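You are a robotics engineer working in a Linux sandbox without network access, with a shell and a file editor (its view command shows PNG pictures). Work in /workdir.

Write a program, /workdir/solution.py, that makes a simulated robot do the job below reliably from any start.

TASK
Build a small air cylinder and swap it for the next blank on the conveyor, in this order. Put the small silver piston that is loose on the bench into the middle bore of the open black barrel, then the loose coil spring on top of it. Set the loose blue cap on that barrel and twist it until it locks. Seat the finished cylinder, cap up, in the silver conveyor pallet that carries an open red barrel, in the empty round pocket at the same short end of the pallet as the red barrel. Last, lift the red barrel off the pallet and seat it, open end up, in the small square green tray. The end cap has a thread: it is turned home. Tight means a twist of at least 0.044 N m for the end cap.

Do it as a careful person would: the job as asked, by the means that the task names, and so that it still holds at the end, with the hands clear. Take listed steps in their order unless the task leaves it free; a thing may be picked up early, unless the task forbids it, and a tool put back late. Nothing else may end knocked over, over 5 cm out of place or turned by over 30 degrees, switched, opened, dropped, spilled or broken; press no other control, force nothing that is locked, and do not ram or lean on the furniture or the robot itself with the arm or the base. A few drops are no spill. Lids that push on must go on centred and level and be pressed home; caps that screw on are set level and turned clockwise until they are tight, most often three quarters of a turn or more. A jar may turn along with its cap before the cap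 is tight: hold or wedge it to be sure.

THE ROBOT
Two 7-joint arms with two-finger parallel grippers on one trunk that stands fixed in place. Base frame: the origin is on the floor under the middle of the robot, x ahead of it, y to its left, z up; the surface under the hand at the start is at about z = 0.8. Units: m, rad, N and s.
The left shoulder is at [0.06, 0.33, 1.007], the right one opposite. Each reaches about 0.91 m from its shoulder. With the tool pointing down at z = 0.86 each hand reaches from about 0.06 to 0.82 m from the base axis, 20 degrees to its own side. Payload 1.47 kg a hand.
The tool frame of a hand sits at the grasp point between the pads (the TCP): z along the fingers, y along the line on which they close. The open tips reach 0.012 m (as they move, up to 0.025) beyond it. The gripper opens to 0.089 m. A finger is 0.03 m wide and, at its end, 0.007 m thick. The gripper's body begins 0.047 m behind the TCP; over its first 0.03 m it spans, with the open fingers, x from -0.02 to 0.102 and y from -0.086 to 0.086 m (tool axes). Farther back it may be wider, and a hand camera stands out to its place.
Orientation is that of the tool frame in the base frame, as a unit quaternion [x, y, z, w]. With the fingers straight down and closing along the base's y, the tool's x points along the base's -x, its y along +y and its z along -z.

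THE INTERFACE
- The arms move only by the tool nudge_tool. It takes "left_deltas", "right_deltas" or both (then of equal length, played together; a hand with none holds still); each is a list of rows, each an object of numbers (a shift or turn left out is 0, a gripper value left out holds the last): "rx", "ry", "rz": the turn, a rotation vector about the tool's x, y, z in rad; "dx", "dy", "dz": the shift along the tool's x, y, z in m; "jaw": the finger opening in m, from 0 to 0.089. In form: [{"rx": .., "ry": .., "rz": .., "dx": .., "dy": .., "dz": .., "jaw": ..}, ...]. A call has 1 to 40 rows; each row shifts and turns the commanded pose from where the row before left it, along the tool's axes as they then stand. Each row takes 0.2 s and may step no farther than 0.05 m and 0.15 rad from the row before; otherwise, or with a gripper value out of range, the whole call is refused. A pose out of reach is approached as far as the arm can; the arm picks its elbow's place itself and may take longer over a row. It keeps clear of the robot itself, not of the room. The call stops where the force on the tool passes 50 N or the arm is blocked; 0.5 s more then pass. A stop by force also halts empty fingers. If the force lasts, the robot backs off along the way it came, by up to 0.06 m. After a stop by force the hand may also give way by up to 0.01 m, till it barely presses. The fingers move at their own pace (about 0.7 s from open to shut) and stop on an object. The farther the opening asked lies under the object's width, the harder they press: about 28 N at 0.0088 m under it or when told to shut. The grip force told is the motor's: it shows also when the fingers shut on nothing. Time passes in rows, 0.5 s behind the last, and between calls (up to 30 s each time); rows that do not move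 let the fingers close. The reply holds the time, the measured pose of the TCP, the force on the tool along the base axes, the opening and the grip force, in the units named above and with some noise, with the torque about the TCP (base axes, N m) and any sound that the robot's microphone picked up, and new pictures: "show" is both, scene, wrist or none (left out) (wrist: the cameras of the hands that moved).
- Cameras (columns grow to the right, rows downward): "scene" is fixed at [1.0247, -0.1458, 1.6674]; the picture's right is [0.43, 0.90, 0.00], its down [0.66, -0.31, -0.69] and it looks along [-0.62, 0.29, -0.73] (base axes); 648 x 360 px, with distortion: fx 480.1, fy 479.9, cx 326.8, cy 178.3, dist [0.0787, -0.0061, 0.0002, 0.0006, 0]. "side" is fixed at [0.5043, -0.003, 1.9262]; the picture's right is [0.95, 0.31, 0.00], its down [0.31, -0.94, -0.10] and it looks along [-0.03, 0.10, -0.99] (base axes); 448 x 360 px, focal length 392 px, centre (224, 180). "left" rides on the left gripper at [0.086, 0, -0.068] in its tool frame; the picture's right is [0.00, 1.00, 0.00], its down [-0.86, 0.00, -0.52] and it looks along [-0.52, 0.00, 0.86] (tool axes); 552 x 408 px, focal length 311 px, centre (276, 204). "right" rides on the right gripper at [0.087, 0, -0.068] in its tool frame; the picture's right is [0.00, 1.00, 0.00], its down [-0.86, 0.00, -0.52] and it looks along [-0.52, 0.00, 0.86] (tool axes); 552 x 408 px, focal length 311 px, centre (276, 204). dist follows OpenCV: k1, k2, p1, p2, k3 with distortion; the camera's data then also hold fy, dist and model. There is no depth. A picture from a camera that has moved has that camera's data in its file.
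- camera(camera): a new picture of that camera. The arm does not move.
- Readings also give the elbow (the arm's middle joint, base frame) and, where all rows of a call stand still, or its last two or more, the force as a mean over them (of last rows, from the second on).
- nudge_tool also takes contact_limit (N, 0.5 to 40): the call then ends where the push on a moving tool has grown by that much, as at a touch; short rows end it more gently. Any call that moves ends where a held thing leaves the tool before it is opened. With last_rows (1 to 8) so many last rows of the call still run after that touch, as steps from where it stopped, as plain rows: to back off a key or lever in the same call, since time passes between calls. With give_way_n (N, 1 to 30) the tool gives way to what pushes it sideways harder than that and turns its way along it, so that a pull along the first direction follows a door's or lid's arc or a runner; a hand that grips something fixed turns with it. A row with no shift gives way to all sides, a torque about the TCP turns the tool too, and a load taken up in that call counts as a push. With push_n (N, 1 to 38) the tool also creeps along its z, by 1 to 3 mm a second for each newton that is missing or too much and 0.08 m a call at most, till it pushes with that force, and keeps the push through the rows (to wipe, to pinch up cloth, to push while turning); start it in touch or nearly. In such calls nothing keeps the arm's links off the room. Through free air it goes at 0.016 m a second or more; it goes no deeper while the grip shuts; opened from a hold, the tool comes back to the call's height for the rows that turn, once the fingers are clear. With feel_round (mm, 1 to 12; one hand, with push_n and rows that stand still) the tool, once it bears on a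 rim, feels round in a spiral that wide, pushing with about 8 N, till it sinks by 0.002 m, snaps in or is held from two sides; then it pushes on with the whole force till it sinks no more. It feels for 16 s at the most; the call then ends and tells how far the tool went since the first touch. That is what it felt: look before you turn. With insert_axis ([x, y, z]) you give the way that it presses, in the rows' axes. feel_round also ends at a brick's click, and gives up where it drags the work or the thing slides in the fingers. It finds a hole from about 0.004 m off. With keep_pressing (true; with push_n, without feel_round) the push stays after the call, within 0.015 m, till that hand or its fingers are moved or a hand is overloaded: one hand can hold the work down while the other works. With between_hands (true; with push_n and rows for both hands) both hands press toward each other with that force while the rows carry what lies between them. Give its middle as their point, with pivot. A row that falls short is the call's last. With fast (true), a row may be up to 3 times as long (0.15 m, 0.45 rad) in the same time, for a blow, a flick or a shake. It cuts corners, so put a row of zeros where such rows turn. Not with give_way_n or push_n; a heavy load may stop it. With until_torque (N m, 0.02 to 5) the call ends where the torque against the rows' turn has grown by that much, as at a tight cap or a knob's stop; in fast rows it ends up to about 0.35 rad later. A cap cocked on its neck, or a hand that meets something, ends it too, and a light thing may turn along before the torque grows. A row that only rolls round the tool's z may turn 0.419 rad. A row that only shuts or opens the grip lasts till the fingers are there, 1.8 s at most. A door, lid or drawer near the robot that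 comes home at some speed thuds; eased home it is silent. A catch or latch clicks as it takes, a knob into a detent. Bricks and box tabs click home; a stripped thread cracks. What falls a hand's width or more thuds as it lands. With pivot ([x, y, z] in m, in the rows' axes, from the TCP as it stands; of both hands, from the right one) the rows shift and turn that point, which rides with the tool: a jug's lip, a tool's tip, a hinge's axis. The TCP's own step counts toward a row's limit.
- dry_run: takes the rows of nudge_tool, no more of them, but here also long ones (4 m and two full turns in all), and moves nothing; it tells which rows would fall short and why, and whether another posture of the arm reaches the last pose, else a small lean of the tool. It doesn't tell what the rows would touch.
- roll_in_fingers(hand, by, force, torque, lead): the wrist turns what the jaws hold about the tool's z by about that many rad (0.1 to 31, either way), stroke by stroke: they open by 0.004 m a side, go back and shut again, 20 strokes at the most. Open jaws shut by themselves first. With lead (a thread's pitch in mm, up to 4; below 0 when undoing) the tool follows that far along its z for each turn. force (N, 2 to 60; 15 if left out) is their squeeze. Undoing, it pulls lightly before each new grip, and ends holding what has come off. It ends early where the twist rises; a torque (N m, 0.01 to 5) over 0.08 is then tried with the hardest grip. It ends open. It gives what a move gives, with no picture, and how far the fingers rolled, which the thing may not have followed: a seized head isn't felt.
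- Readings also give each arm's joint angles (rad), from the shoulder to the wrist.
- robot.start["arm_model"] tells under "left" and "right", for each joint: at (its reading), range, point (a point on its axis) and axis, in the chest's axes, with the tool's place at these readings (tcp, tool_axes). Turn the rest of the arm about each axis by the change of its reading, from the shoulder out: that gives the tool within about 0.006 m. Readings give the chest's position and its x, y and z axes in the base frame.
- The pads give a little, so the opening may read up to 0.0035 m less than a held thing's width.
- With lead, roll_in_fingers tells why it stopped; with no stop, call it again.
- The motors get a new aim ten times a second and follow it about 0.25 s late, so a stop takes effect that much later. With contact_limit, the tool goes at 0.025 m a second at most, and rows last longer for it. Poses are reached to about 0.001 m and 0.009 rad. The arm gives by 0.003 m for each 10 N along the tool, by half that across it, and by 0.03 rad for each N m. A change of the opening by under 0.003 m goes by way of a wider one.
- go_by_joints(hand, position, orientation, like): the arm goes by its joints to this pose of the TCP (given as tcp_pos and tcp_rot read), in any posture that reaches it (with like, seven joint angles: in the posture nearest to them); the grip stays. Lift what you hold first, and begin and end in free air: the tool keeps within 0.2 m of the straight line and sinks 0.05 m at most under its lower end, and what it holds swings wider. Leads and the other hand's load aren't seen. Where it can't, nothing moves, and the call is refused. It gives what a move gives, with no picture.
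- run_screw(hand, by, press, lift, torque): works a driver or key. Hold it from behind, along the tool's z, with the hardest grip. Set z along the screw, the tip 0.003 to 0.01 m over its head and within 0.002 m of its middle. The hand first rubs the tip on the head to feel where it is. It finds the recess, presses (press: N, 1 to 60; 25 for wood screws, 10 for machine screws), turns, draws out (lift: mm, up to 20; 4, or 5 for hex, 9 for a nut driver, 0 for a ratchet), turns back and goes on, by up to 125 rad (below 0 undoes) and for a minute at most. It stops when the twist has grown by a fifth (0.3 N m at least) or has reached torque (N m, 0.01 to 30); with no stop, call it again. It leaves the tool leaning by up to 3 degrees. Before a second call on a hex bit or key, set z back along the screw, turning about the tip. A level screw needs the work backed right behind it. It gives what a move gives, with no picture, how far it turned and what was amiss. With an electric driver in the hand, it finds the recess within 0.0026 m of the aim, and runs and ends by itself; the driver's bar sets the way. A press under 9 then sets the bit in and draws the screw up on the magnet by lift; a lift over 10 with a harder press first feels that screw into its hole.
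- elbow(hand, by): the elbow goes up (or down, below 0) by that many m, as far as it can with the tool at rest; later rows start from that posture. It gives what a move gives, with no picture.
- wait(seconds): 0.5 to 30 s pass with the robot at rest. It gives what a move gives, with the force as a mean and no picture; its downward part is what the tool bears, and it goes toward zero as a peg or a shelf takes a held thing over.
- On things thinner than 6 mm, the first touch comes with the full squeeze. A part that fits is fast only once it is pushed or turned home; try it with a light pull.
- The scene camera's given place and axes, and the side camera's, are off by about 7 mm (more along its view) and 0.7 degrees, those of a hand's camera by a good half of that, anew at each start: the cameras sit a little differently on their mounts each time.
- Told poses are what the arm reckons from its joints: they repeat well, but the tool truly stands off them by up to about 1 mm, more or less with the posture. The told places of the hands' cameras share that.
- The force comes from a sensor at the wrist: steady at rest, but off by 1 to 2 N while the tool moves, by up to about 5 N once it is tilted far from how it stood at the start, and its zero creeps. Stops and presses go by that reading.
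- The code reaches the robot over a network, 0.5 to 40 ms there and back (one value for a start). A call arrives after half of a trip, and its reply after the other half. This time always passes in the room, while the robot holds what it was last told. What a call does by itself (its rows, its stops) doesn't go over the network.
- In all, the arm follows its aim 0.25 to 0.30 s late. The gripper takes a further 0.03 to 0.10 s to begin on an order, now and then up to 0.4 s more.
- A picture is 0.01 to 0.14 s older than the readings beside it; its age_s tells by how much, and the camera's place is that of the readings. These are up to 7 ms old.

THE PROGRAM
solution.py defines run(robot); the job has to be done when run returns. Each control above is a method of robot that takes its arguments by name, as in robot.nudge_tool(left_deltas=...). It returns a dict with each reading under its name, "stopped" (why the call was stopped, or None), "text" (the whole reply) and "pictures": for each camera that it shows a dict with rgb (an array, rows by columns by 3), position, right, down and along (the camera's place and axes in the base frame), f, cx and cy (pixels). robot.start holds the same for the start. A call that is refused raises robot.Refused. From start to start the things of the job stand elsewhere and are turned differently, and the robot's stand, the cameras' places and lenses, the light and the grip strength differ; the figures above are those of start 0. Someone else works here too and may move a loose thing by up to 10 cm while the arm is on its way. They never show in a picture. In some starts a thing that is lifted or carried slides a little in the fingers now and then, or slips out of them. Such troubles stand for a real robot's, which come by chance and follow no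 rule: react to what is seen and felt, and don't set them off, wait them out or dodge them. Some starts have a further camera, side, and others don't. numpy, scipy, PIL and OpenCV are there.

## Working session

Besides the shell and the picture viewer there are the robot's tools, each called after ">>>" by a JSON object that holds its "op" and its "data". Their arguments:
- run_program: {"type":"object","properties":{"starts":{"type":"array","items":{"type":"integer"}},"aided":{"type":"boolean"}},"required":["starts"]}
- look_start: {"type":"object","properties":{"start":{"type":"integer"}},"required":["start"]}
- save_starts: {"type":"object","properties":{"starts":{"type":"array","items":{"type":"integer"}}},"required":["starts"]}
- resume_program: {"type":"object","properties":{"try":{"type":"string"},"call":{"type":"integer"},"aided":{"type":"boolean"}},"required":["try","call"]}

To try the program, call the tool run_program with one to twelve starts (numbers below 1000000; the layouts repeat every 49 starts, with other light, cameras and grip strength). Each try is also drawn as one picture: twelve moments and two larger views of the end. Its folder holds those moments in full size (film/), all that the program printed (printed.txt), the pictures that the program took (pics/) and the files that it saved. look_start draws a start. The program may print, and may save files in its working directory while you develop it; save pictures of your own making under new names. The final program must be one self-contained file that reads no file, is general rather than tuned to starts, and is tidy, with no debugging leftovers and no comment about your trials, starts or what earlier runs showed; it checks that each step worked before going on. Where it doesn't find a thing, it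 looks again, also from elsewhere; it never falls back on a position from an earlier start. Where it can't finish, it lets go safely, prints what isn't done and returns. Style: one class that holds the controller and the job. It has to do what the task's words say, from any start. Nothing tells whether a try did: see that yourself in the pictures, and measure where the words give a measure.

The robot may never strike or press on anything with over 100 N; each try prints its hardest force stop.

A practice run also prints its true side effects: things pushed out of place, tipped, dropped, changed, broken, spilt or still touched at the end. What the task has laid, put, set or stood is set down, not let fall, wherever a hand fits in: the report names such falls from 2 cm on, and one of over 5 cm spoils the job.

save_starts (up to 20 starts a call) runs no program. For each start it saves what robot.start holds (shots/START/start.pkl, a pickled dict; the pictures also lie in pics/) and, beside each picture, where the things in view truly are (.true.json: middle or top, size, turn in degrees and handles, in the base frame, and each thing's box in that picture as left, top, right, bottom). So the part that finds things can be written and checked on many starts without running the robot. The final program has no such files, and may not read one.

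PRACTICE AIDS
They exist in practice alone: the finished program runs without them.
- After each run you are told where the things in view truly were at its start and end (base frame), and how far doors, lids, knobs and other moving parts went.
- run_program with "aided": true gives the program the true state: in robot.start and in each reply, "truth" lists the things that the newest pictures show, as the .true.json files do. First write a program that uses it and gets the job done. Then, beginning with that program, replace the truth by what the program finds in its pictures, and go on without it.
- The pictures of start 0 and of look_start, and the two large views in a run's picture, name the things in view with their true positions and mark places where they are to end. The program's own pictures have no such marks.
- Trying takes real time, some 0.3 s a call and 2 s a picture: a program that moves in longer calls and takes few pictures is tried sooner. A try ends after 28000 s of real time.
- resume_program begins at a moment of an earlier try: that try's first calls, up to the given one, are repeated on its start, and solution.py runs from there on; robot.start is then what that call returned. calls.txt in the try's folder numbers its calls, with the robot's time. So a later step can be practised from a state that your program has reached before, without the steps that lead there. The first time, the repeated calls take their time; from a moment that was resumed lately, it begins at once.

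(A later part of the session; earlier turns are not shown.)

```bash
cd /workdir && wc -l dev/*.py && cat dev/main.py | sed -n 1,420p
```

```text
    73 dev/base.py
    20 dev/brief.py
    29 dev/cal.py
    28 dev/cal2.py
   133 dev/dbg.py
    29 dev/e1.py
    41 dev/e2.py
    33 dev/e3.py
    21 dev/e4.py
    24 dev/e5.py
    14 dev/e6.py
    29 dev/e7.py
    36 dev/e8.py
    57 dev/f1.py
    35 dev/lib.py
    10 dev/logsheet.py
   771 dev/main.py
   578 dev/main_v1.py
    34 dev/rings.py
    10 dev/sheet.py
    12 dev/t.py
    18 dev/t2.py
    16 dev/tab.py
    51 dev/vis.py
    43 dev/x1.py
    21 dev/x2.py
    13 dev/zoom.py
  2179 total
"""Builds an air cylinder on the bench and swaps it for the blank on the conveyor pallet."""
from itertools import chain
from types import SimpleNamespace

import cv2
import numpy as np
from scipy.optimize import least_squares
from scipy.spatial.transform import Rotation

UP = np.array([0.0, 0.0, 1.0])
LEVEL = np.array([1.0, 1.0, 0.0])
BENCH = 0.8
AHEAD = np.array([0.45, 0.0, BENCH])
SIDE = {'left': 1, 'right': -1}
STILL = {'dx': 0.0}
OPEN = 0.089
TIPS_TOGETHER = 0.022
CAMERA = np.array([0.087, 0.0, -0.068])
ATTEMPTS = 10


def part(name, **facts):
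    """A thing's sizes in m, measured up from its base. A coloured thing is known by its silhouette from `foot`
    to `height`, a silver one by `rings` of (radius, height). It may stand at `levels` over the bench, and from
    afar it scores at `least` so much. It is gripped `depth` under its top and `forward` of the fingers' middle.
    In the hand it is found by its `face`, and in the barrel by the bright ring that it `shows`."""
    usual = dict(colour=None, rings=None, square=False, foot=0.0, levels=(0.0,), least=0.36, forward=0.0, face=None)
    return SimpleNamespace(**{**usual, 'name': name, **facts})


PISTON = part('piston', width=0.008, height=0.022, depth=0.007, forward=0.007, least=0.07, shows=(0.0025, 0.0245),
              rings=[(0.0079, 0.001), (0.0079, 0.004), (0.004, 0.022), (0.0015, 0.0225)],
              face=part('rod end', rings=[(0.0015, 0.0225)]))
SPRING = part('spring', width=0.0153, height=0.016, depth=0.006, least=0.07, shows=(0.0071, 0.023),
              rings=[(0.0078, 0.002), (0.0078, 0.014)])
BARREL = part('black barrel', colour='black', width=0.04, height=0.025)
CAP = part('cap', colour='blue', width=0.04, foot=0.005, height=0.008, depth=0.0035)
CYLINDER = part('cylinder', colour='blue', width=0.04, foot=0.026, height=0.029, depth=0.015)
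BLANK = part('red barrel', colour='red', width=0.04, foot=0.006, height=0.025, depth=0.011, least=0.2,
             levels=(0.0, 0.05, 0.1, 0.15, 0.2), face=part('whole barrel', colour='red', width=0.04, height=0.025))
TRAY = part('tray', colour='green', width=0.06, height=0.01, square=True)
POCKET = part('pocket', rings=[(0.021, 0.007)], height=0.007)
SILVER = (PISTON, SPRING)


def lookalikes(thing):
    return SILVER if thing in SILVER else (thing,)


# Geometry

def turn(vector):
    return Rotation.from_rotvec(vector).as_matrix()


def angle_between(a, b):
    return Rotation.from_matrix(a.T @ b).magnitude()


def flat_distance(a, b):
    return float(np.hypot(a[0] - b[0], a[1] - b[1]))


def shoulder(hand):
    return np.array([0.06, 0.33 * SIDE[hand], 1.007])


def tip_reach(jaw):
    """How far the fingertips reach beyond the TCP at this opening."""
    return np.sqrt(0.055 ** 2 - (jaw / 2 - 0.009) ** 2) - 0.030


def arm_reach(z, tilt):
    """How far from its shoulder an arm can hold the TCP at this height, with the tool tilted outward."""
    wrist = z + 0.247 * np.cos(tilt) - 0.076 * np.sin(tilt) - 1.007
    return np.sqrt(0.635 ** 2 - wrist ** 2) + 0.247 * np.sin(tilt) + 0.076 * np.cos(tilt)


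# Pictures

def as_view(picture, mount):
    rgb = picture['rgb'].astype(np.float32)
    axes = np.column_stack([picture['right'], picture['down'], picture['along']])
    view = SimpleNamespace(rgb=rgb, shade=cv2.GaussianBlur(np.log(rgb.mean(2) + 20), (0, 0), 0.6),
                           f=picture['f'], centre=np.array([picture['cx'], picture['cy']]) - 0.5,
                           told_origin=np.array(picture['position'], float),
                           told_axes=Rotation.from_matrix(axes).as_matrix())
    return mounted(view, mount)


def mounted(view, mount):
    """The view with its camera shifted and turned on its mount."""
    view.origin = view.told_origin + view.told_axes @ mount[:3]
    view.axes = view.told_axes @ turn(mount[3:6])
    return view


def project(view, points):
    local = (points - view.origin) @ view.axes
    return view.centre + view.f * local[..., :2] / local[..., 2:]


def sample(image, pixels):
    """The picture's values at a grid of pixels; NaN outside of it."""
    return cv2.remap(image, pixels.astype(np.float32), None, cv2.INTER_CUBIC, borderValue=np.nan)


def from_above(view, image, centre, half, cell):
    """The picture laid on the level plane through `centre`; columns run along x, rows along y."""
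    n = int(round(half / cell))
    plane = np.column_stack([[cell, 0, 0], [0, cell, 0], centre - [n * cell, n * cell, 0] - view.origin])
    lens = np.array([[view.f, 0, view.centre[0]], [0, view.f, view.centre[1]], [0, 0, 1]])
    return cv2.warpPerspective(image, lens @ view.axes.T @ plane, (2 * n + 1,) * 2,
                               flags=cv2.INTER_LINEAR | cv2.WARP_INVERSE_MAP, borderValue=np.nan)


def channel(view, colour):
    """A grey picture in which things of this colour are bright."""
    r, g, b = np.moveaxis(view.rgb, 2, 0)
    return {'black': -r, 'blue': b - 1.3 * r, 'red': r - g, 'green': g - (r + b) / 2}[colour]


def tinted(view, colour):
    """1 where the picture has this colour, 0 elsewhere."""
    r, g, b = np.moveaxis(cv2.GaussianBlur(view.rgb, (0, 0), 1.0) + 6, 2, 0)
    return {'black': np.maximum(g, b) < 0.33 * np.percentile(g, 85), 'blue': (b > 1.7 * r) & (b > 1.3 * g),
            'red': r > 1.5 * np.maximum(g, b), 'green': g > 1.15 * np.maximum(r, b)}[colour].astype(np.float32)


def detail(view):
    """Near 1 where the picture has fine detail; near 0 on plain faces and along straight seams."""
    corners = np.abs(cv2.cornerMinEigenVal(view.shade, 5))
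    return corners / (corners + 0.022 ** 2 + 6 * np.percentile(corners, 15))


def slopes(flat):
    return np.nan_to_num(cv2.Sobel(flat, -1, 1, 0) + 1j * cv2.Sobel(flat, -1, 0, 1)) / 8


def ring_mean(flat, inner, outer, cell, unseen=0.0):
    """For each cell, the mean over a ring round it."""
    n = int(outer / cell) + 1
    radius = np.hypot(*np.mgrid[-n:n + 1, -n:n + 1]) * cell
    kernel = ((radius >= inner) & (radius <= outer)).astype(np.float32)
    return cv2.filter2D(np.nan_to_num(flat, nan=unseen), -1, kernel / kernel.sum())


def peaks(score, centre, cell, count=1, apart=0.02):
    """The best cells of a score laid round `centre`, as (place, score)."""
    score, found = np.array(score, np.float32), []
    for _ in range(count):
        row, column = np.unravel_index(score.argmax(), score.shape)
        found.append((centre + np.array([column - len(score) // 2, row - len(score) // 2, 0]) * cell, score.max()))
        cv2.circle(score, (int(column), int(row)), int(apart / cell), -1, -1)
    return found


def ring_scores(view, rings, centre, half, cell):
    """For each place round `centre`, how well the picture's edges follow these (radius, height) rings."""
    pixel = np.linalg.norm(view.origin - centre) / view.f
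    scores = []
    for radius, height in rings:
        n = int(np.ceil((radius + 2 * pixel) / cell))
        slope = slopes(from_above(view, view.shade, centre + height * UP, (round(half / cell) + n) * cell, cell))
        edge = slope ** 2 / (np.abs(slope) ** 2 + (0.03 * cell / pixel) ** 2)
        y, x = np.mgrid[-n:n + 1, -n:n + 1] * cell
        weight = np.exp(-0.5 * ((np.hypot(x, y) - radius) / (0.6 * pixel)) ** 2)
        kernel = weight / weight.sum() * np.exp(2j * np.arctan2(y, x))
        score = cv2.filter2D(edge.real, -1, kernel.real) + cv2.filter2D(edge.imag, -1, kernel.imag)
        scores.append(score[n:-n, n:-n])
    return np.mean(scores, 0)


def patch_scores(view, thing, centre, half, cell):
    """For each place round `centre`, how much it looks like a lone patch of the thing's colour and size."""
    radius, n = thing.width / 2, int(1.1 * thing.width / cell) + 1
    flat = from_above(view, tinted(view, thing.colour), centre + (thing.foot + thing.height) / 2 * UP,
                      (round(half / cell) + n) * cell, cell)
    score = ring_mean(flat, 0.35 * radius, radius, cell) - ring_mean(flat, 1.3 * radius, 2.2 * radius, cell, 0.3)
    return score[n:-n, n:-n]


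def outline(view, thing, place):
    """Points on an upright thing's silhouette, from its base, with tangents and outward normals."""
    radius, eye = thing.width / 2, view.origin - place
    angle, along = np.linspace(0, 2 * np.pi, 72, endpoint=False), np.zeros(72)
    if thing.square:
        slope = slopes(from_above(view, channel(view, thing.colour), place, 0.8 * thing.width, 0.001))
        yaw = np.angle(np.sum(slope ** 4 / (np.abs(slope) ** 2 + 1))) / 4
        angle, along = yaw + np.repeat(np.arange(4), 18) * np.pi / 2, np.tile(np.linspace(-0.85, 0.85, 18), 4) * radius
    outward = np.column_stack([np.cos(angle), np.sin(angle), 0 * angle])
    tangent = np.cross(UP, outward)
    heights = np.where(outward @ eye > radius, thing.foot, thing.height)
    points = radius * outward + along[:, None] * tangent + heights[:, None] * UP
    distance = np.hypot(*eye[:2])
    if distance > 1.2 * radius and thing.height - thing.foot > 0.015:
        angle = np.arctan2(eye[1], eye[0]) + np.repeat([-1, 1], 6) * np.arccos(radius / distance)
        sides = np.column_stack([np.cos(angle), np.sin(angle), 0 * angle])
        heights = np.tile(np.linspace(thing.foot, thing.height, 8)[1:-1], 2)
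        points = np.vstack([points, radius * sides + heights[:, None] * UP])
        outward, tangent = np.vstack([outward, sides]), np.vstack([tangent, np.tile(UP, (12, 1))])
    return points, tangent, outward


def find_edges(view, thing, place, reach):
    """The silhouette's points and, for each, the strongest edge within `reach` pixels of where it should show."""
    points, tangent, outward = outline(view, thing, place)
    pixels = project(view, place + points)
    normal = (project(view, place + points + 1e-4 * tangent) - pixels) @ [[0, -1], [1, 0]]
    normal *= np.sign(np.sum((project(view, place + points + 1e-4 * outward) - pixels) * normal, 1))[:, None]
    normal /= np.linalg.norm(normal, axis=1, keepdims=True) + 1e-12
    steps = np.arange(-reach - 1, reach + 1.01, 0.125)
    profile = sample(channel(view, thing.colour), pixels[:, None] + steps[:, None] * normal[:, None])
    drop = np.nan_to_num(profile[:, :-16] - profile[:, 16:])
    found = pixels + steps[8:-8][drop.argmax(1), None] * normal
    clear = drop.max(1) > max(8.0, 0.25 * np.percentile(drop.max(1), 75))
    return SimpleNamespace(view=view, points=points[clear], pixels=found[clear], normal=normal[clear], count=len(clear))


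def edge_misses(edges, place, bias):
    return np.concatenate([np.sum((e.pixels - project(e.view, place + e.points)) * e.normal, 1) - bias for e in edges])


def fit_outline(views, thing, guess, half, free_height=False):
    """Fits a thing's place to its silhouettes; also tells the share of the outline that agrees."""
    place, bias, share = np.array(guess, float), 0.0, 0.0
    if half > 0.005:
        place = peaks(sum(patch_scores(v, thing, place, half, 0.001) for v in views), place, 0.001)[0][0]
    for reach in (max(3.0, min(half, 0.005) * views[0].f / np.linalg.norm(views[0].origin - place)), 3, 2):
        edges = [find_edges(v, thing, place, reach) for v in views]
        if sum(len(e.points) for e in edges) < 12:
            return place, 0.0

        def misses(x):
            return np.r_[edge_misses(edges, place + x[:3] / 1000, x[3]), x[2:] * [0.02 if free_height else 1e3, 2]]
        result = least_squares(misses, [0, 0, 0, bias], loss='cauchy', f_scale=reach / 4)
        place, bias = place + result.x[:3] / 1000, result.x[3]
        share = np.sum(np.abs(result.fun[:-2]) < 1.0) / sum(e.count for e in edges)
    return (place if free_height else np.r_[place[:2], guess[2]]), float(share)


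def fit(views, thing, guess, half, free_height=False):
    """A thing's place within about `half` of a guess, and how well it fits there, from 0 to 1."""
    if not thing.rings:
        return fit_outline(views, thing, guess, half, free_height)
    cell = max(0.0001, np.linalg.norm(views[0].origin - guess) / views[0].f / 4)
    return peaks(np.mean([ring_scores(v, thing.rings, guess, half, cell) for v in views], 0), guess, cell)[0]


def fit_mount(views, thing, guess):
    """Fits the camera's offset on its mount together with the place of a round thing seen in all views."""
    places, x = [fit_outline([v], thing, guess, 0.02, True)[0] for v in views], np.zeros(9)
    for reach in (4, 3, 2):
        edges = [find_edges(view, thing, place, reach) for view, place in zip(views, places)]

        def misses(y):
            for view in views:
                mounted(view, y[:6] / 1000)
            return np.r_[edge_misses(edges, guess + np.r_[y[6:8], 0] / 1000, y[8]), y[:6] / [2, 2, 2, 3.5, 3.5, 3.5]]
        result = least_squares(misses, x, loss='cauchy', f_scale=reach ** 2 / 8)
        x = result.x
        places = [guess + np.r_[x[6:8], 0] / 1000] * len(views)
    return x[:6] / 1000, places[0], float(np.sum(np.abs(result.fun[:-6]) < 1.2) / sum(e.count for e in edges))


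def speck_scores(view, busy, centre, half, cell):
    """For each place round `centre`, how much it looks like a small shiny thing on the plain bright bench."""
    shade = from_above(view, view.shade, centre, half, cell)
    bright = (shade > cv2.dilate(cv2.blur(np.nan_to_num(shade), (7, 7)), np.ones((31, 31))) - 0.5).astype(np.float32)
    return (ring_mean(busy, 0, 0.008, cell) * (1 - ring_mean(busy, 0.015, 0.022, cell, 0.3))
            * ring_mean(bright, 0, 0.008, cell) * ring_mean(bright, 0.012, 0.03, cell))


def spot(view, thing):
    """The places where a view from high up seems to show the thing, as (place, score)."""
    found, cell, half = [], 0.0015, 0.45
    for level in thing.levels:
        centre = (view.origin + 0.3 * view.axes[:, 2]) * LEVEL + (BENCH + level) * UP
        busy = from_above(view, detail(view), centre + 0.008 * UP, half, cell)
        score = (speck_scores(view, busy, centre, half, cell) if thing in SILVER
                 else patch_scores(view, thing, centre, half, cell))
        inner = max(0.85 * thing.width, 0.025)
        score *= 1 - ring_mean(busy, inner, inner + 0.025, cell, 0.3)
        for place, likeness in peaks(score, centre, cell, 8 if thing in SILVER else 3, max(thing.width, 0.02)):
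            if likeness > 0.15:
                fits = [fit([view], kind, place, 0.005, len(thing.levels) > 1) for kind in lookalikes(thing)]
                place, match = max(fits, key=lambda item: item[1])
                found.append((place, likeness * match))
    return [(place, score) for place, score in found if score > thing.least]


def clutter(view, place, width, axes):
    """How much stands where the fingers would come down on a thing of this width."""
    cell, n = 0.002, 40
    busy, dark = (np.nan_to_num(from_above(view, image, place + 0.02 * UP, n * cell, cell))
                  for image in (detail(view), tinted(view, 'black')))
    flat = ring_mean(np.maximum(busy, cv2.morphologyEx(dark, cv2.MORPH_OPEN, np.ones((6, 6)))), 0, 0.01, cell)
    across = axes[:, 1] * (width / 2 + 0.016)
    fingers = np.array([[side * across + x * np.cross(axes[:, 1], UP) for x in (-0.01, 0, 0.01)] for side in (-1, 1)])
    return float(sample(flat, n + fingers[..., :2] / cell).mean())


def glint(view, place, radius, height):
    """The usual brightness along a level ring, which may be a little wider or narrower than told."""
    angle = np.linspace(0, 2 * np.pi, 40, endpoint=False)
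    ring = np.column_stack([np.cos(angle), np.sin(angle), 0 * angle])
    points = place + height * UP + ring * (radius + np.array([-0.0008, 0, 0.0008]))[:, None, None]
    return float(np.median(sample(view.shade, project(view, points)).max(0)))


class CylinderJob:
    """Drives the two arms through the job, looking before and after each step."""

    def __init__(self, robot):
        self.robot = robot
        self.reading = dict(robot.start)
        self.hand, self.tilt, self.held = None, 0.0, None
        self.goal = {hand: self.pose(hand) for hand in SIDE}
        self.mount = {}
        self.view = None
        self.overviews = [as_view(robot.start['pictures'][hand], np.zeros(6)) for hand in SIDE]
        self.places, self.vacant = {}, []
        self.attempt = 0

    # Moving

    def pose(self, hand=None):
        hand = hand or self.hand
        return (np.array(self.reading[hand + '_tcp_pos'], float),
                Rotation.from_quat(self.reading[hand + '_tcp_rot']).as_matrix())

    def bearing(self, place):
        x, y, _ = place - shoulder(self.hand)
        return np.arctan2(y, x)

    def facing(self, place, swing, tilt=0.0):
        """Fingers-down tool axes with the camera `swing` degrees round from the shoulder's side of a place."""
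        heading = self.bearing(place) + SIDE[self.hand] * np.radians(swing)
        return turn(heading * UP) @ turn([0, tilt, 0]) @ np.diag([-1.0, 1.0, -1.0])

    def stance(self, place, swing=0):
        """The tool axes for work at a place; a tilted tool points away from the shoulder."""
        return self.facing(place, (180 if self.tilt else 70) + swing, self.tilt)

    def heading(self, place, axes, wrist=0.0):
        """The heading of tool axes, unwrapped to lie near the one that this angle of the last joint gives."""
        near = self.bearing(place) + np.pi + SIDE[self.hand] * wrist
        return near + (np.arctan2(-axes[0, 1], axes[1, 1]) - near + np.pi) % (2 * np.pi) - np.pi

    def in_reach(self, place, axes):
        """The nearest place at the same height where the arm can hold these axes."""
        out = (place - shoulder(self.hand)) * LEVEL
        distance = np.linalg.norm(out)
        return place + out * (np.clip(distance, 0.2, arm_reach(place[2], np.arcsin(axes[2, 0]))) / distance - 1)

    def nudge(self, rows, **options):
        """Plays rows; tells whether they were stopped early."""
        reply = self.robot.nudge_tool(**{self.hand + '_deltas': rows}, **options)
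        self.reading.update(reply)
        short = 'out of reach' in reply['text']
        if reply['stopped'] or short or 'push_n' in options:
            self.goal[self.hand] = self.pose()
        if self.held and not self.holds(self.held.thing):
            name, self.held = self.held.thing.name, None
            raise RuntimeError(f'the {name} slipped out of the fingers')
        if short:
            raise RuntimeError('a pose is out of reach')
        return bool(reply['stopped'])

    def move(self, place, axes=None, jaw=None, step=None, rest=0, **options):
        """Moves the TCP along a straight line; tells whether it was stopped on the way."""
        start, first = self.goal[self.hand]
        wrist = self.reading[self.hand + '_joint angles'][6]
        swing = 0.0 if axes is None else self.heading(place, axes) - self.heading(start, first, wrist)
        axes = first if axes is None else axes
        lean = Rotation.from_matrix(first.T @ turn(-swing * UP) @ axes).as_rotvec()
        step = step or (0.025 if self.held else 0.04)
        count = int(max(np.linalg.norm(place - start) / step, (abs(swing) + np.linalg.norm(lean)) / 0.14)) + 1
        path = [turn(swing * s * UP) @ first @ turn(lean * s) for s in np.linspace(0, 1, count + 1)]
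        rows = []
        for before, after in zip(path, path[1:]):
            values = np.r_[before.T @ (place - start) / count, Rotation.from_matrix(before.T @ after).as_rotvec()]
            rows.append(dict(zip(('dx', 'dy', 'dz', 'rx', 'ry', 'rz'), values.tolist())))
        if jaw is not None:
            rows[0]['jaw'] = float(jaw)
        rows += [STILL] * rest
        self.goal[self.hand] = (np.array(place, float), axes)
        return any(self.nudge(rows[i:i + 40], **options) for i in range(0, len(rows), 40))

    def sweep(self, place, axes=None, jaw=None, **options):
        """Moves through what should be free air."""
        if self.move(place, axes, jaw, **options):
            raise RuntimeError('the hand was stopped on its way')

    def go(self, place, axes=None, jaw=None):
        """Moves through free air and comes to rest; takes up any offset that a touch left in the commanded pose."""
        for _ in range(2):
            self.sweep(place, axes, jaw, rest=2)
            (at, now), axes = self.pose(), self.goal[self.hand][1]
            if np.linalg.norm(at - place) < 0.0014 and angle_between(now, axes) < 0.012:
                return
            self.goal[self.hand] = (at, now)

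    def lift(self, distance):
        self.sweep(self.goal[self.hand][0] + distance * UP, step=0.012)

    def lower(self, distance, force, step=0.001):
        """Goes straight down till something is touched; tells whether it was."""
        return self.move(self.goal[self.hand][0] - distance * UP, step=step, contact_limit=force)

    def hang(self):
        """How far the fingertips, or what they hold, hang under the TCP."""
        return max(0.025, -(self.goal[self.hand][1] @ self.held.point)[2] if self.held else 0.0)

    def travel(self, place, axes, jaw=None):
        """Goes to a pose over whatever lies between: the parts on the bench, or the conveyor."""
        start, first = self.goal[self.hand]
        clear = BENCH + self.hang() + (0.22 if max(start[2], place[2]) > BENCH + 0.18 else 0.05)
        if start[2] < clear - 0.002:
            self.sweep(self.in_reach(np.r_[start[:2], clear], first))
```

```bash
cd /workdir && cat dev/main.py | sed -n 420,1000p
```

```text
            self.sweep(self.in_reach(np.r_[start[:2], clear], first))
        if place[2] < clear - 0.002:
            self.sweep(self.in_reach(np.r_[place[:2], clear], axes), axes, jaw)
        self.go(place, axes, jaw)

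    def set_jaw(self, jaw):
        self.nudge([{'jaw': float(jaw)}] + [STILL] * 3)

    def park(self):
        """Takes the hand up and out to its own side."""
        place = shoulder(self.hand) + [0.27, 0.23 * SIDE[self.hand], 0.2]
        self.travel(place, self.facing(place, 120), OPEN)

    def use(self, hand):
        """Makes this the working hand, with the other one parked."""
        if hand != self.hand:
            self.hand = 'left' if hand == 'right' else 'right'
            self.park()
            self.hand = hand

    def use_hand_for(self, *things, tilts=(0.0,)):
        """Takes the hand that reaches all these things, with the least tilt of the tool that lets it."""
        places = [self.find(thing) for thing in things]
        for tilt in tilts:
            spare = {hand: min(arm_reach(p[2] + 0.1, tilt) - flat_distance(p, shoulder(hand)) for p in places)
                     for hand in SIDE}
            hand = self.hand if spare[self.hand] > 0.08 else max(SIDE, key=spare.get)
            if spare[hand] > 0.03:
                self.use(hand)
                self.tilt = tilt
                return
        raise RuntimeError('no hand reaches that far')

    # Looking

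    def look(self):
        picture = self.robot.camera(camera=self.hand)['pictures'][self.hand]
        self.view = as_view(picture, self.mount.get(self.hand, np.zeros(6)))
        return self.view

    def look_at(self, place, axes, height, slant=None, aside=0.0):
        """Takes a picture with the TCP `height` over a place, or shifted so that the line of sight has this slant."""
        station = place + height * UP + aside * axes[:, 1]
        if slant is not None:
            ahead, camera = np.cross(axes[:, 1], UP), axes @ CAMERA
            slant = max(slant - np.arcsin(axes[2, 0]), -0.15)
            station -= ahead * (ahead @ camera + (height + camera[2]) * np.tan(slant))
        self.travel(self.in_reach(station, axes), axes, None if self.held else OPEN)
        return self.look()

    def overview(self, place, swing=60):
        """Takes and keeps a picture of a place's surroundings from a safe height."""
        if not self.held and (not self.hand or flat_distance(place, shoulder(self.hand)) > 0.72):
            self.use(min(SIDE, key=lambda hand: flat_distance(place, shoulder(hand))))
        height = min(0.27, BENCH + 0.38 - place[2])
        self.overviews.append(self.look_at(place, self.facing(place, swing), height, slant=0.4))
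        return self.view

    def leads(self, views, thing):
        """The places worth a closer look for a thing, best first."""
        taken = self.vacant + [place for name, place in self.places.items() if name != POCKET.name]
        leads = []
        for place, _ in sorted(chain(*(spot(view, thing) for view in views)), key=lambda item: -item[1]):
            if (all(flat_distance(place, other) > 0.015 for other in taken + leads)
                    and min(flat_distance(place, shoulder(hand)) for hand in SIDE) < 0.85):
                leads.append(place)
        return leads[:3]

    def search(self, thing):
        """Finds where two views from high up agree on a thing: by the pictures at hand, then by a look all round."""
        middle = self.places.get(BARREL.name, AHEAD)
        grid = [np.array([x, y, BENCH + np.median(thing.levels)]) for x in (0.33, 0.58) for y in (-0.35, -0.05, 0.25, 0.55)]
        grid.sort(key=lambda place: flat_distance(place, middle))
        for views in chain([self.overviews[:2] + self.overviews[2:][-6:]], ([self.overview(place, swing)] for swing in (60, 150) for place in grid)):
            for lead in self.leads(views, thing):
                for place in self.leads([self.overview(lead)], thing):
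                    if flat_distance(place, lead) < (0.04 if len(thing.levels) > 1 else 0.018):
                        return place
                self.vacant.append(lead)
        self.vacant, self.overviews = [], []
        raise RuntimeError(f'the {thing.name} is nowhere to be seen')

    def search_pocket(self):
        """Finds the empty pocket next to the red barrel: those at the pallet's other end are twice as far off."""
        blank = self.locate(BLANK)
        for swing in (0, 30, 90 if not self.tilt else -30):
            view = self.look_at(blank, self.stance(blank, swing), 0.16, slant=0.44)
            for place, score in peaks(ring_scores(view, POCKET.rings, blank, 0.09, 0.0004), blank, 0.0004, 4):
                if score > 0.4 and 0.045 < flat_distance(place, blank) < 0.09:
                    return place
        raise RuntimeError('there is no empty pocket beside the red barrel')

    def find(self, thing):
        """Roughly where a thing's base is."""
        if thing.name not in self.places:
            self.places[thing.name] = self.search_pocket() if thing is POCKET else self.search(thing)
        return self.places[thing.name]

    def miss(self, thing):
        """Gives up a thing's place and looks round it afresh; returns the trouble to raise."""
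        self.vacant.append(self.places.pop(thing.name))
        self.overview(self.vacant[-1])
        return RuntimeError(f'the {thing.name} is not where it was seen')

    def calibrate(self, thing):
        """Finds how this hand's camera sits on its mount, from views all round a thing on the bench."""
        if self.hand in self.mount:
            return
        place = self.find(thing)
        poses = [(50, 0.175, None, -0.04), (50, 0.09, None, 0.0), (110, 0.10, 0.25, 0.0),
                 (170, 0.09, None, 0.0), (170, 0.175, 0.25, 0.04)]
        views = [self.look_at(place, self.facing(place, swing), *pose) for swing, *pose in poses]
        mount, place, share = fit_mount(views, thing, place)
        if share < 0.72:
            raise self.miss(thing)
        self.mount[self.hand], self.places[thing.name] = mount, place

    def locate(self, thing, swing=0):
        """Takes a close look at a thing and returns just where its base is."""
        place = self.find(thing)
        axes, height = self.stance(place, swing), 0.055 + self.hang() + (0.02 if thing is TRAY else 0.0)
        raised = bool(thing.colour and place[2] > BENCH + 0.002)
        views = [self.look_at(place, self.stance(place, 80), height)] if thing in SILVER else []
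        if raised or thing in SILVER:
            views.append(self.look_at(place, axes, height))
        views.append(self.look_at(place, axes, height, slant=0.25))
        fits = [(*fit(views, kind, place, 0.012, raised), kind) for kind in lookalikes(thing)]
        found, score, kind = max(fits, key=lambda item: item[1])
        if score < (0.28 if thing in SILVER else 0.55):
            raise self.miss(thing)
        del self.places[thing.name]
        self.places[kind.name] = found
        if kind is not thing:
            raise RuntimeError(f'that is the {kind.name}, not the {thing.name}')
        return found

    def roomiest(self, place, width, swings):
        """Of these swings, the first that keeps the fingers clear of whatever the last picture shows near a place."""
        costs = [clutter(self.view, place, width, self.stance(place, swing)) for swing in swings]
        return next(swing for swing, cost in zip(swings, costs) if cost < min(costs) + 0.03)

    # Handling

    def holds(self, thing):
        opening, force = self.reading[self.hand + '_opening'], self.reading[self.hand + '_grasp_force']
        return -0.004 < opening - thing.width < 0.002 and force > 4

    def held_base(self):
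        at, axes = self.pose()
        return at + axes @ self.held.point

    def seen_shift(self):
        """How far the last picture shows the held thing from where it is taken to be, along the tool's axes."""
        base, score = fit([self.view], self.held.thing.face or self.held.thing, self.held_base(), 0.004)
        return self.pose()[1].T @ (base - self.held_base()), score

    def touch_top(self, place, height, axes):
        """Feels with the fingertips for a thing's top; tells how far it is above the height expected."""
        top = place + (height + tip_reach(TIPS_TOGETHER)) * UP
        self.travel(top + 0.008 * UP, axes, TIPS_TOGETHER)
        return self.pose()[0][2] - top[2] if self.lower(0.012, 2) else -np.inf

    def pick(self, thing):
        """Grips a thing and lifts it."""
        place = self.locate(thing)
        swings = np.roll((0, -30, 30) if self.tilt else (0, 30, 60, 90, 120, 150), -self.attempt)
        axes = self.stance(place, self.roomiest(place, thing.width, swings))
        if thing is CAP:
            rise = self.touch_top(place, CAP.height, axes)
            self.lift(0.005)
            if abs(rise) > 0.003:
                raise self.miss(CAP)
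            place = place + rise * UP
        tips = np.array([thing.forward - 0.012 * axes[2, 0], 0, tip_reach(thing.width)])
        grip = place + (thing.height - thing.depth) * UP - axes @ tips
        (self.go if thing is CAP else self.travel)(grip + (thing.depth + 0.008) * UP, axes, thing.width + 0.01)
        if self.move(grip, step=0.003, rest=1, contact_limit=3):
            raise RuntimeError(f'the fingers met something on the way to the {thing.name}')
        self.set_jaw(max(thing.width - 0.011, 0.001))
        if not self.holds(thing):
            self.open_and_leave(thing.width + 0.01)
            raise self.miss(thing)
        at, now = self.pose()
        self.held = SimpleNamespace(thing=thing, point=now.T @ (place - at) * [1, 0, 1], origin=place, axes=axes)
        self.vacant.append(self.places.pop(thing.name))
        self.lift(0.03)

    def open_and_leave(self, jaw):
        self.set_jaw(jaw)
        self.lift(0.035)

    def release(self):
        thing, self.held = self.held.thing, None
        self.open_and_leave(thing.width + 0.008)

    def put_back(self):
        """Sets the held thing down where it was taken from."""
        held = self.held
        self.travel(held.origin + 0.02 * UP - held.axes @ held.point, held.axes)
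        self.lower(0.025, 3)
        self.places[held.thing.name] = np.r_[self.held_base()[:2], held.origin[2]]
        self.release()

    def centre(self, place, axes):
        """Brings the held thing's base over a place. The arm's places come in steps of about a millimetre, so
        the last of the miss is taken out by leaning the tool."""
        for _ in range(6):
            base, (goal, goal_axes) = self.held_base(), self.goal[self.hand]
            miss = (place - base) * LEVEL
            if np.linalg.norm(miss) < 0.00025:
                return
            leaned = turn(np.cross(miss, UP) / (goal - base)[2]) @ goal_axes
            if angle_between(leaned, axes) < 0.025:
                self.sweep(goal, leaned, rest=2)
            else:
                self.sweep(goal + miss + (goal_axes - axes) @ self.held.point * LEVEL, axes, rest=2)

    def insert(self, target, rim, seat, trials, force):
        """Lowers the held thing past a target's `rim` till it bears near the `seat` height, and lets go. Tries
        each (swing, shift along the tool's x) in turn. Returns the target's place."""
        for swing, shift in trials:
            place = self.locate(target, swing)
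            axes = self.stance(place, swing)
            moved, score = self.seen_shift()
            if self.held.thing is not SPRING:
                self.held.point += moved
            aim = place + shift * np.cross(UP, axes[:, 1])
            self.travel(aim + (rim + 0.012) * UP - axes @ self.held.point, axes)
            if self.lower(0.009, force, step=0.003):
                break
            self.centre(aim, axes)
            touched = self.lower(self.held_base()[2] - place[2] - seat + 0.0045, force)
            height = self.held_base()[2] - place[2]
            if touched and height < (rim + seat) / 2:
                self.release()
                return place
            self.lift(max(rim + 0.01 - height, 0.0))
            if not touched:
                raise self.miss(target)
        name = self.held.thing.name
        self.put_back()
        raise RuntimeError(f'the {name} did not go into the {target.name}')

    def take_for(self, thing, target, mark, tilts=(0.0,)):
        """Picks a thing up, unless it is held already, with a hand that also reaches its target."""
        if not self.held:
            self.use_hand_for(target, thing, tilts=tilts)
            self.calibrate(mark)
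            self.pick(thing)

    # The job

    def in_bore(self, thing):
        """Tells whether the piston or the spring shows bright inside the barrel's black sleeve."""
        barrel = self.locate(BARREL)
        return glint(self.view, barrel, *thing.shows) - glint(self.view, barrel, 0.0105, 0.023) > 0.5

    def load(self, thing):
        """Puts the piston or the spring into the barrel's bore, as far as the fingers can follow it."""
        self.take_for(thing, BARREL, BARREL)
        shifts = (0, 0, -0.0005, 0.0005, -0.001, 0.001)
        self.insert(BARREL, 0.023, BARREL.height - thing.height + thing.depth, [(0, s) for s in shifts], 3.5)
        if not self.in_bore(thing):
            raise RuntimeError(f'the {thing.name} does not show in the bore')

    def set_cap(self):
        """Tries the cap on the barrel at one heading after another, till its three lugs drop into the notches."""
        self.take_for(CAP, BARREL, BARREL)
        barrel, rise = self.locate(BARREL), self.held.origin[2] - BENCH
        trials = [(self.roomiest(barrel, CAP.width, (swing + start, swing + start + 120)), shift)
                  for start, shift in ((0, 0), (12, 0), (6, -0.0006), (18, 0.0006)) for swing in range(0, 120, 24)]
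        self.places[CYLINDER.name] = self.insert(BARREL, BARREL.height + rise, 0.0218 + rise, trials, 2.5)
        del self.places[BARREL.name]

    def twist(self, rows, push):
        """Presses on the cap and turns it clockwise; tells how far it went, if its resistance stopped it."""
        before = self.pose()[1]
        stopped = self.nudge([STILL] * 6 + [{'rz': 0.035}] * rows, push_n=push, until_torque=0.09)
        return angle_between(before, self.pose()[1]) if stopped else np.inf

    def tighten(self):
        """Turns the cap home with the fingertips on its top, whose push also holds the barrel on the bench."""
        self.use_hand_for(CYLINDER)
        self.calibrate(CYLINDER)
        place = self.locate(CYLINDER)
        rise = self.touch_top(place, CYLINDER.height, self.facing(place, 135 + 35 * SIDE[self.hand]))
        if rise < -0.003:
            raise self.miss(CYLINDER)
        push = min(20 + 6 * self.attempt, 35)
        first, second = self.twist(34, push), self.twist(12, push)
        rise = self.pose()[0][2] - tip_reach(TIPS_TOGETHER) - BENCH - CYLINDER.height
        self.places[CYLINDER.name] = np.r_[self.pose()[0][:2], BENCH]
        self.lift(0.03)
        if first == np.inf or second > 0.09 or rise > 0.0025 or (first < 0.2 and not self.attempt):
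            raise RuntimeError('the cap is not tight yet')

    def seat(self, thing, target, floor):
        """Stands the held thing on the floor of the pocket or the tray, and checks that it stays there."""
        shifts = (0, 0, 0.0012, -0.0012, 0.0024, -0.0024)
        place = self.insert(target, target.height, floor, [(0, s) for s in shifts], 4) + floor * UP
        self.places[thing.name] = place
        if np.linalg.norm(self.locate(thing) - place) > 0.004:
            raise RuntimeError(f'the {thing.name} does not sit in the {target.name}')

    def seat_cylinder(self):
        if not self.held:
            self.use_hand_for(BLANK, CYLINDER, tilts=(0.0, 0.54, 0.75))
            self.calibrate(CYLINDER)
            self.find(POCKET)
            self.pick(CYLINDER)
        self.seat(CYLINDER, POCKET, 0.0)

    def seat_blank(self):
        self.take_for(BLANK, TRAY, TRAY, tilts=(0.0, 0.54, 0.75))
        self.seat(BLANK, TRAY, 0.004)

    def complete(self, step):
        """Tries a step again and again till it has worked; tells whether it has."""
        for self.attempt in range(ATTEMPTS):
            try:
                if self.attempt and self.hand:
                    self.goal[self.hand] = self.pose()
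                    self.lift(0.02 if self.goal[self.hand][0][2] < BENCH + 0.22 else 0.0)
                step()
                return True
            except (RuntimeError, self.robot.Refused) as trouble:
                print(f'Trouble: {trouble}.')
        return False

    def withdraw(self):
        """Sets down whatever is still held and takes the hand clear."""
        if self.held:
            self.put_back()
        if self.hand:
            self.park()

    def run(self):
        steps = {'putting the piston into the barrel': lambda: self.load(PISTON),
                 'putting the spring on the piston': lambda: self.load(SPRING),
                 'setting the cap on the barrel': self.set_cap,
                 'tightening the cap': self.tighten,
                 'seating the cylinder in the pallet': self.seat_cylinder,
                 'seating the red barrel in the tray': self.seat_blank}
        left = list(steps)
        while left and self.complete(steps[left[0]]):
            left.pop(0)
        self.complete(self.withdraw)
        print('Not done: ' + '; '.join(left) + '.' if left else 'The job is done.')


def run(robot):
    CylinderJob(robot).run()
```

```bash
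cd /workdir && cat dev/dbg.py dev/lib.py dev/brief.py; ls; ls runs 2>/dev/null | tail -20
```

```text
import pickle, sys
np.set_printoptions(precision=4, suppress=True, linewidth=200)
TRUE = {'piston': 'small piston', 'spring': 'coil spring', 'cap': 'end cap', 'black barrel': 'narrow-bore barrel',
        'cylinder': 'narrow-bore barrel', 'red barrel': 'wide-bore barrel', 'tray': 'green sample tray', 'pocket': 'pallet 07 front left pocket'}
FITS = []
_fit, _fit_mount, _print, _clutter = fit, fit_mount, print, clutter


def fit(views, thing, *a, **k):
    r = _fit(views, thing, *a, **k); FITS.append((thing.name, round(float(r[1]), 2))); return r


def fit_mount(*a):
    r = _fit_mount(*a); JOB.note('mount', (r[0] * 1000).round(1), r[1], r[2]); return r


def print(*a):
    _print(*a); JOB.note('PRINT', *a)


def mm(v):
    return (np.array(v) * 1000).round(1)


class Dbg(CylinderJob):
    def __init__(self, robot):
        self.out = open('say.txt', 'w'); self.log = []; self.truth = {}; self.calls = 0
        super().__init__(robot)
        self.learn(robot.start)

    def learn(self, r):
        for t in r.get('truth', []) or []:
            self.truth[(t['name'], 'top' in t)] = t

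    def note(self, *a):
        _print('%6.1f' % self.reading['time_s'], *[np.round(x, 4) if isinstance(x, (float, np.ndarray)) else x for x in a], file=self.out, flush=True)

    def state(self, tag):
        r, h = self.reading, self.hand
        self.note(tag, 'call', self.calls, h, r[h + '_tcp_pos'], 'F', r[h + '_ft_force'], 'jaw', r[h + '_opening'], r[h + '_grasp_force'], (r['stopped'] or '')[:130])

    def nudge(self, rows, **o):
        self.calls += 1
        try:
            return super().nudge(rows, **o)
        finally:
            extra = [l for l in self.reading['text'].split('\n') if l and not l.startswith(('left', 'right', 'time', 'chest', 'stopped'))]
            st = self.reading['stopped']
            if (st and 'changed by as much' not in st and 'torque grew' not in st) or extra:
                self.state('STOP' if st else 'msg')
                if extra: self.note('   ', extra)

    def look(self):
        self.calls += 1
        r = self.robot.camera(camera=self.hand); self.learn(r)
        pic = r['pictures'][self.hand]
        f, names = sys._getframe(1), []
        while f and f.f_code.co_name != 'complete':
            if f.f_code.co_name not in names + ['look_at', '<listcomp>', '<genexpr>', '<lambda>', 'find']: names.append(f.f_code.co_name)
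            f = f.f_back
        tag = '<'.join(names[:3])
        self.log.append(dict(tag=tag, call=self.calls, hand=self.hand, pic={k: v for k, v in pic.items() if k != 'rgb'}, truth=dict(self.truth), mount=self.mount.get(self.hand), pose=self.pose(),
                             held=self.held and (self.held.thing.name, self.held.point.copy()), jaw=self.reading[self.hand + '_opening']))
        t = self.held and self.truth.get((TRUE[self.held.thing.name], False))
        if t:
            at, now = self.pose()
            t = mm(now.T @ (np.array(t['centre']) - self.held_base() - self.held.thing.height / 2 * UP)), t['tilt']
        self.note('look', len(self.log) - 1, tag, 'call', self.calls, *(('slid', *t) if t else ()))
        self.view = as_view(pic, self.mount.get(self.hand, np.zeros(6)))
        return self.view

    def off(self, thing, p):
        t = self.truth.get((TRUE[thing.name], False)) or self.truth.get((TRUE[thing.name], True))
        return ('off', mm((p - np.array(t.get('centre') or t['top']))[:2]), 'tilt', t.get('tilt')) if t else ()

    def leads(self, views, thing):
        r = super().leads(views, thing)
        self.note('   leads', thing.name, [p.round(3).tolist() for p in r], *(self.off(thing, r[0]) if r else ())); return r

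    def locate(self, thing, swing=0):
        self.find(thing); FITS.clear(); p = None
        try:
            p = super().locate(thing, swing); return p
        finally:
            self.note('   located', thing.name, p, FITS[:2], *(self.off(thing, p) if p is not None else ()))

    def seen_shift(self):
        r = super().seen_shift(); self.note('   in hand', mm(r[0]), r[1]); return r

    def roomiest(self, place, width, swings):
        r = super().roomiest(place, width, swings)
        if r != swings[0]: self.note('   roomiest', r, [round(clutter(self.view, place, width, self.stance(place, s)), 2) for s in swings])
        return r

    def centre(self, place, axes):
        n = self.calls; super().centre(place, axes); self.note('   centred in', self.calls - n, mm((self.held_base() - place)[:2]))

    def lower(self, distance, force, step=0.001):
        r = super().lower(distance, force, step)
        if self.held and (r or step == 0.001): self.note('   PECK', self.held.thing.name, r, 'z', mm(self.held_base()[2] - BENCH), 'F', self.reading[self.hand + '_ft_force'], 'call', self.calls)
        return r

    def touch_top(self, *a):
        r = super().touch_top(*a); self.note('   top', r * 1000); return r

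    def twist(self, *a):
        r = super().twist(*a); self.note('   twist', np.degrees(r), self.pose()[0], self.reading[self.hand + '_moment']); return r

    def in_bore(self, thing):
        r = super().in_bore(thing); b = self.places[BARREL.name]
        self.note('   in bore', r, glint(self.view, b, *thing.shows) - glint(self.view, b, 0.0105, 0.023)); return r

    def pick(self, thing):
        super().pick(thing); self.state('PICKED ' + thing.name)

    def complete(self, step):
        self.note('STEP', 'call', self.calls, self.hand); return super().complete(step)

    def save(self):
        pickle.dump(self.log, open('log.pkl', 'wb'))


def run(robot):
    global JOB
    JOB = Dbg(robot)
    try:
        JOB.run()
    except Exception:
        import traceback; JOB.note(traceback.format_exc())
    finally:
        JOB.save()
import pickle,sys,glob,json,warnings,time
exec(open('/workdir/dev/main.py').read())
np.set_printoptions(precision=2,suppress=True,linewidth=200)
TRUE = {'piston': 'small piston', 'spring': 'coil spring', 'cap': 'end cap', 'black barrel': 'narrow-bore barrel',
        'cylinder': 'narrow-bore barrel', 'red barrel': 'wide-bore barrel', 'tray': 'green sample tray', 'pocket': 'pallet 07 front left pocket'}
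def V(e,mount=None):
    m=e.get('mount') if mount is None else mount
    return as_view(e['pic'],np.zeros(6) if m is None else m)
def load(run):
    d=sorted(glob.glob(f'/workdir/runs/*{run}'))[-1]; L=pickle.load(open(d+'/log.pkl','rb'))
    fs=[f for f in sorted(glob.glob(d+'/pics/*.png'),key=lambda f:int(f.split('/')[-1].split('_')[0])) if '/000_' not in f]
    for e,f in zip(L,fs[-len(L):]):
        if 'rgb' not in e['pic']: e['pic']['rgb']=cv2.imread(f)[:,:,::-1].copy()
    return L
def tru(e,name):
    t=e['truth'].get((TRUE.get(name,name),False)); return None if t is None else np.array(t['centre'])
def grid(ims,n,out='/workdir/pics/z.png'):
    ims=[i if i.ndim==3 else cv2.cvtColor(i.astype(np.uint8),cv2.COLOR_GRAY2BGR) for i in ims]
    while len(ims)%n: ims.append(ims[0]*0)
    cv2.imwrite(out,np.vstack([np.hstack(ims[i:i+n]) for i in range(0,len(ims),n)]).astype(np.uint8))
def crop(v,P,w=40,gamma=0.7,size=320,text='',marks=()):
    u=project(v,P); k=size/(2*w)
    M=np.array([[k,0,size/2-k*u[0]],[0,k,size/2-k*u[1]]])
    im=cv2.warpAffine(((v.rgb[:,:,::-1]/255.)**gamma*255).astype(np.uint8),M,(size,size),flags=cv2.INTER_CUBIC)
    for Q in marks:
        for q in project(v,Q): cv2.circle(im,tuple(int(round(x)) for x in M@np.r_[q,1]),0,(0,0,255),-1)
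    cv2.putText(im,text,(3,15),0,0.5,(0,255,255),1); return im
def circ(c,r,z,n=40):
    a=np.linspace(0,2*np.pi,n,endpoint=False); return c+np.c_[r*np.cos(a),r*np.sin(a),0*a+z]
def start_views(s):
    d=pickle.load(open(f'/workdir/shots/{s}/start.pkl','rb'))
    T={}
    for f in glob.glob(f'/workdir/shots/{s}/pics/*.true.json'):
        for t in json.load(open(f))['things']: T[t['name']]=t
    return [V({'pic':d['pictures'][c]}) for c in SIDE],{k:np.array(t.get('centre') or t['top']) for k,t in T.items()}
"""one-paragraph digest of runs: python dev/brief.py 019"""
import sys,glob,re
for d in sorted(glob.glob(f'/workdir/runs/{sys.argv[1]}*'),key=lambda d:(d.split('/')[-1][:3],int(d.split('start')[-1]))):
    T=open(d+'/say.txt').read().split('\n'); out=[]; pecks={}; low=[]
    for l in T:
        if 'PECK' in l: w=l.split('PECK ')[1].split(); pecks.setdefault(w[0],[]).append(re.search(r' z (\S+)',l).group(1))
        if 'PRINT' in l or 'STOP' in l or 'msg' in l or "['" in l or 'Error' in l: out.append(l.strip()[:230])
        if 'slid' in l and 'look' in l:
            v=[float(x) for x in re.search(r'slid \[(.*?)\] (\d+)',l).group(1).split()]; t=int(l.split()[-1])
            if abs(v[0])>3 or abs(v[1])>2 or abs(v[2]-(2.7 if 'seat' in l and v[2]>1.8 else 0))>1.6 or t>2: out.append(l.strip())
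        if 'twist' in l: pecks.setdefault('twist',[]).append(l.split()[2][:4])
        if 'in bore' in l: pecks.setdefault('bore',[]).append(l.split()[-1][:4])
        if 'mount' in l: pecks.setdefault('mount',[]).append(l.split()[-1][:4])
        if 'located' in l and 'None' not in l.split('[(')[0]:
            n,s=max(re.findall(r"\('([a-z ]+)', ([\d.-]+)\)",l),key=lambda x:float(x[1]))
            if float(s)<(0.36 if n in('piston','spring') else 0.72): low.append(f'{n} {s}')
    print(d.split('/')[-1],sum(' look ' in l for l in T),'pics',' '.join(f"{k}:{','.join(v)}" for k,v in pecks.items()),'LOW',low)
    for l in out[:int(sys.argv[2]) if len(sys.argv)>2 else 8]:
        if 'job is done' not in l: print('     ',l)
    if 'job is done' not in ''.join(T): print('      ***** FAILED')
dev
pics
runs
shots
solution.py
start0
012_start4
012_start6
013_start25
014_start1
015_start1
015_start25
016_start1
016_start25
017_start16
017_start2
018_start16
018_start2
019_start0
019_start1
019_start3
019_start4
019_start5
019_start6
019_start7
019_start8
```

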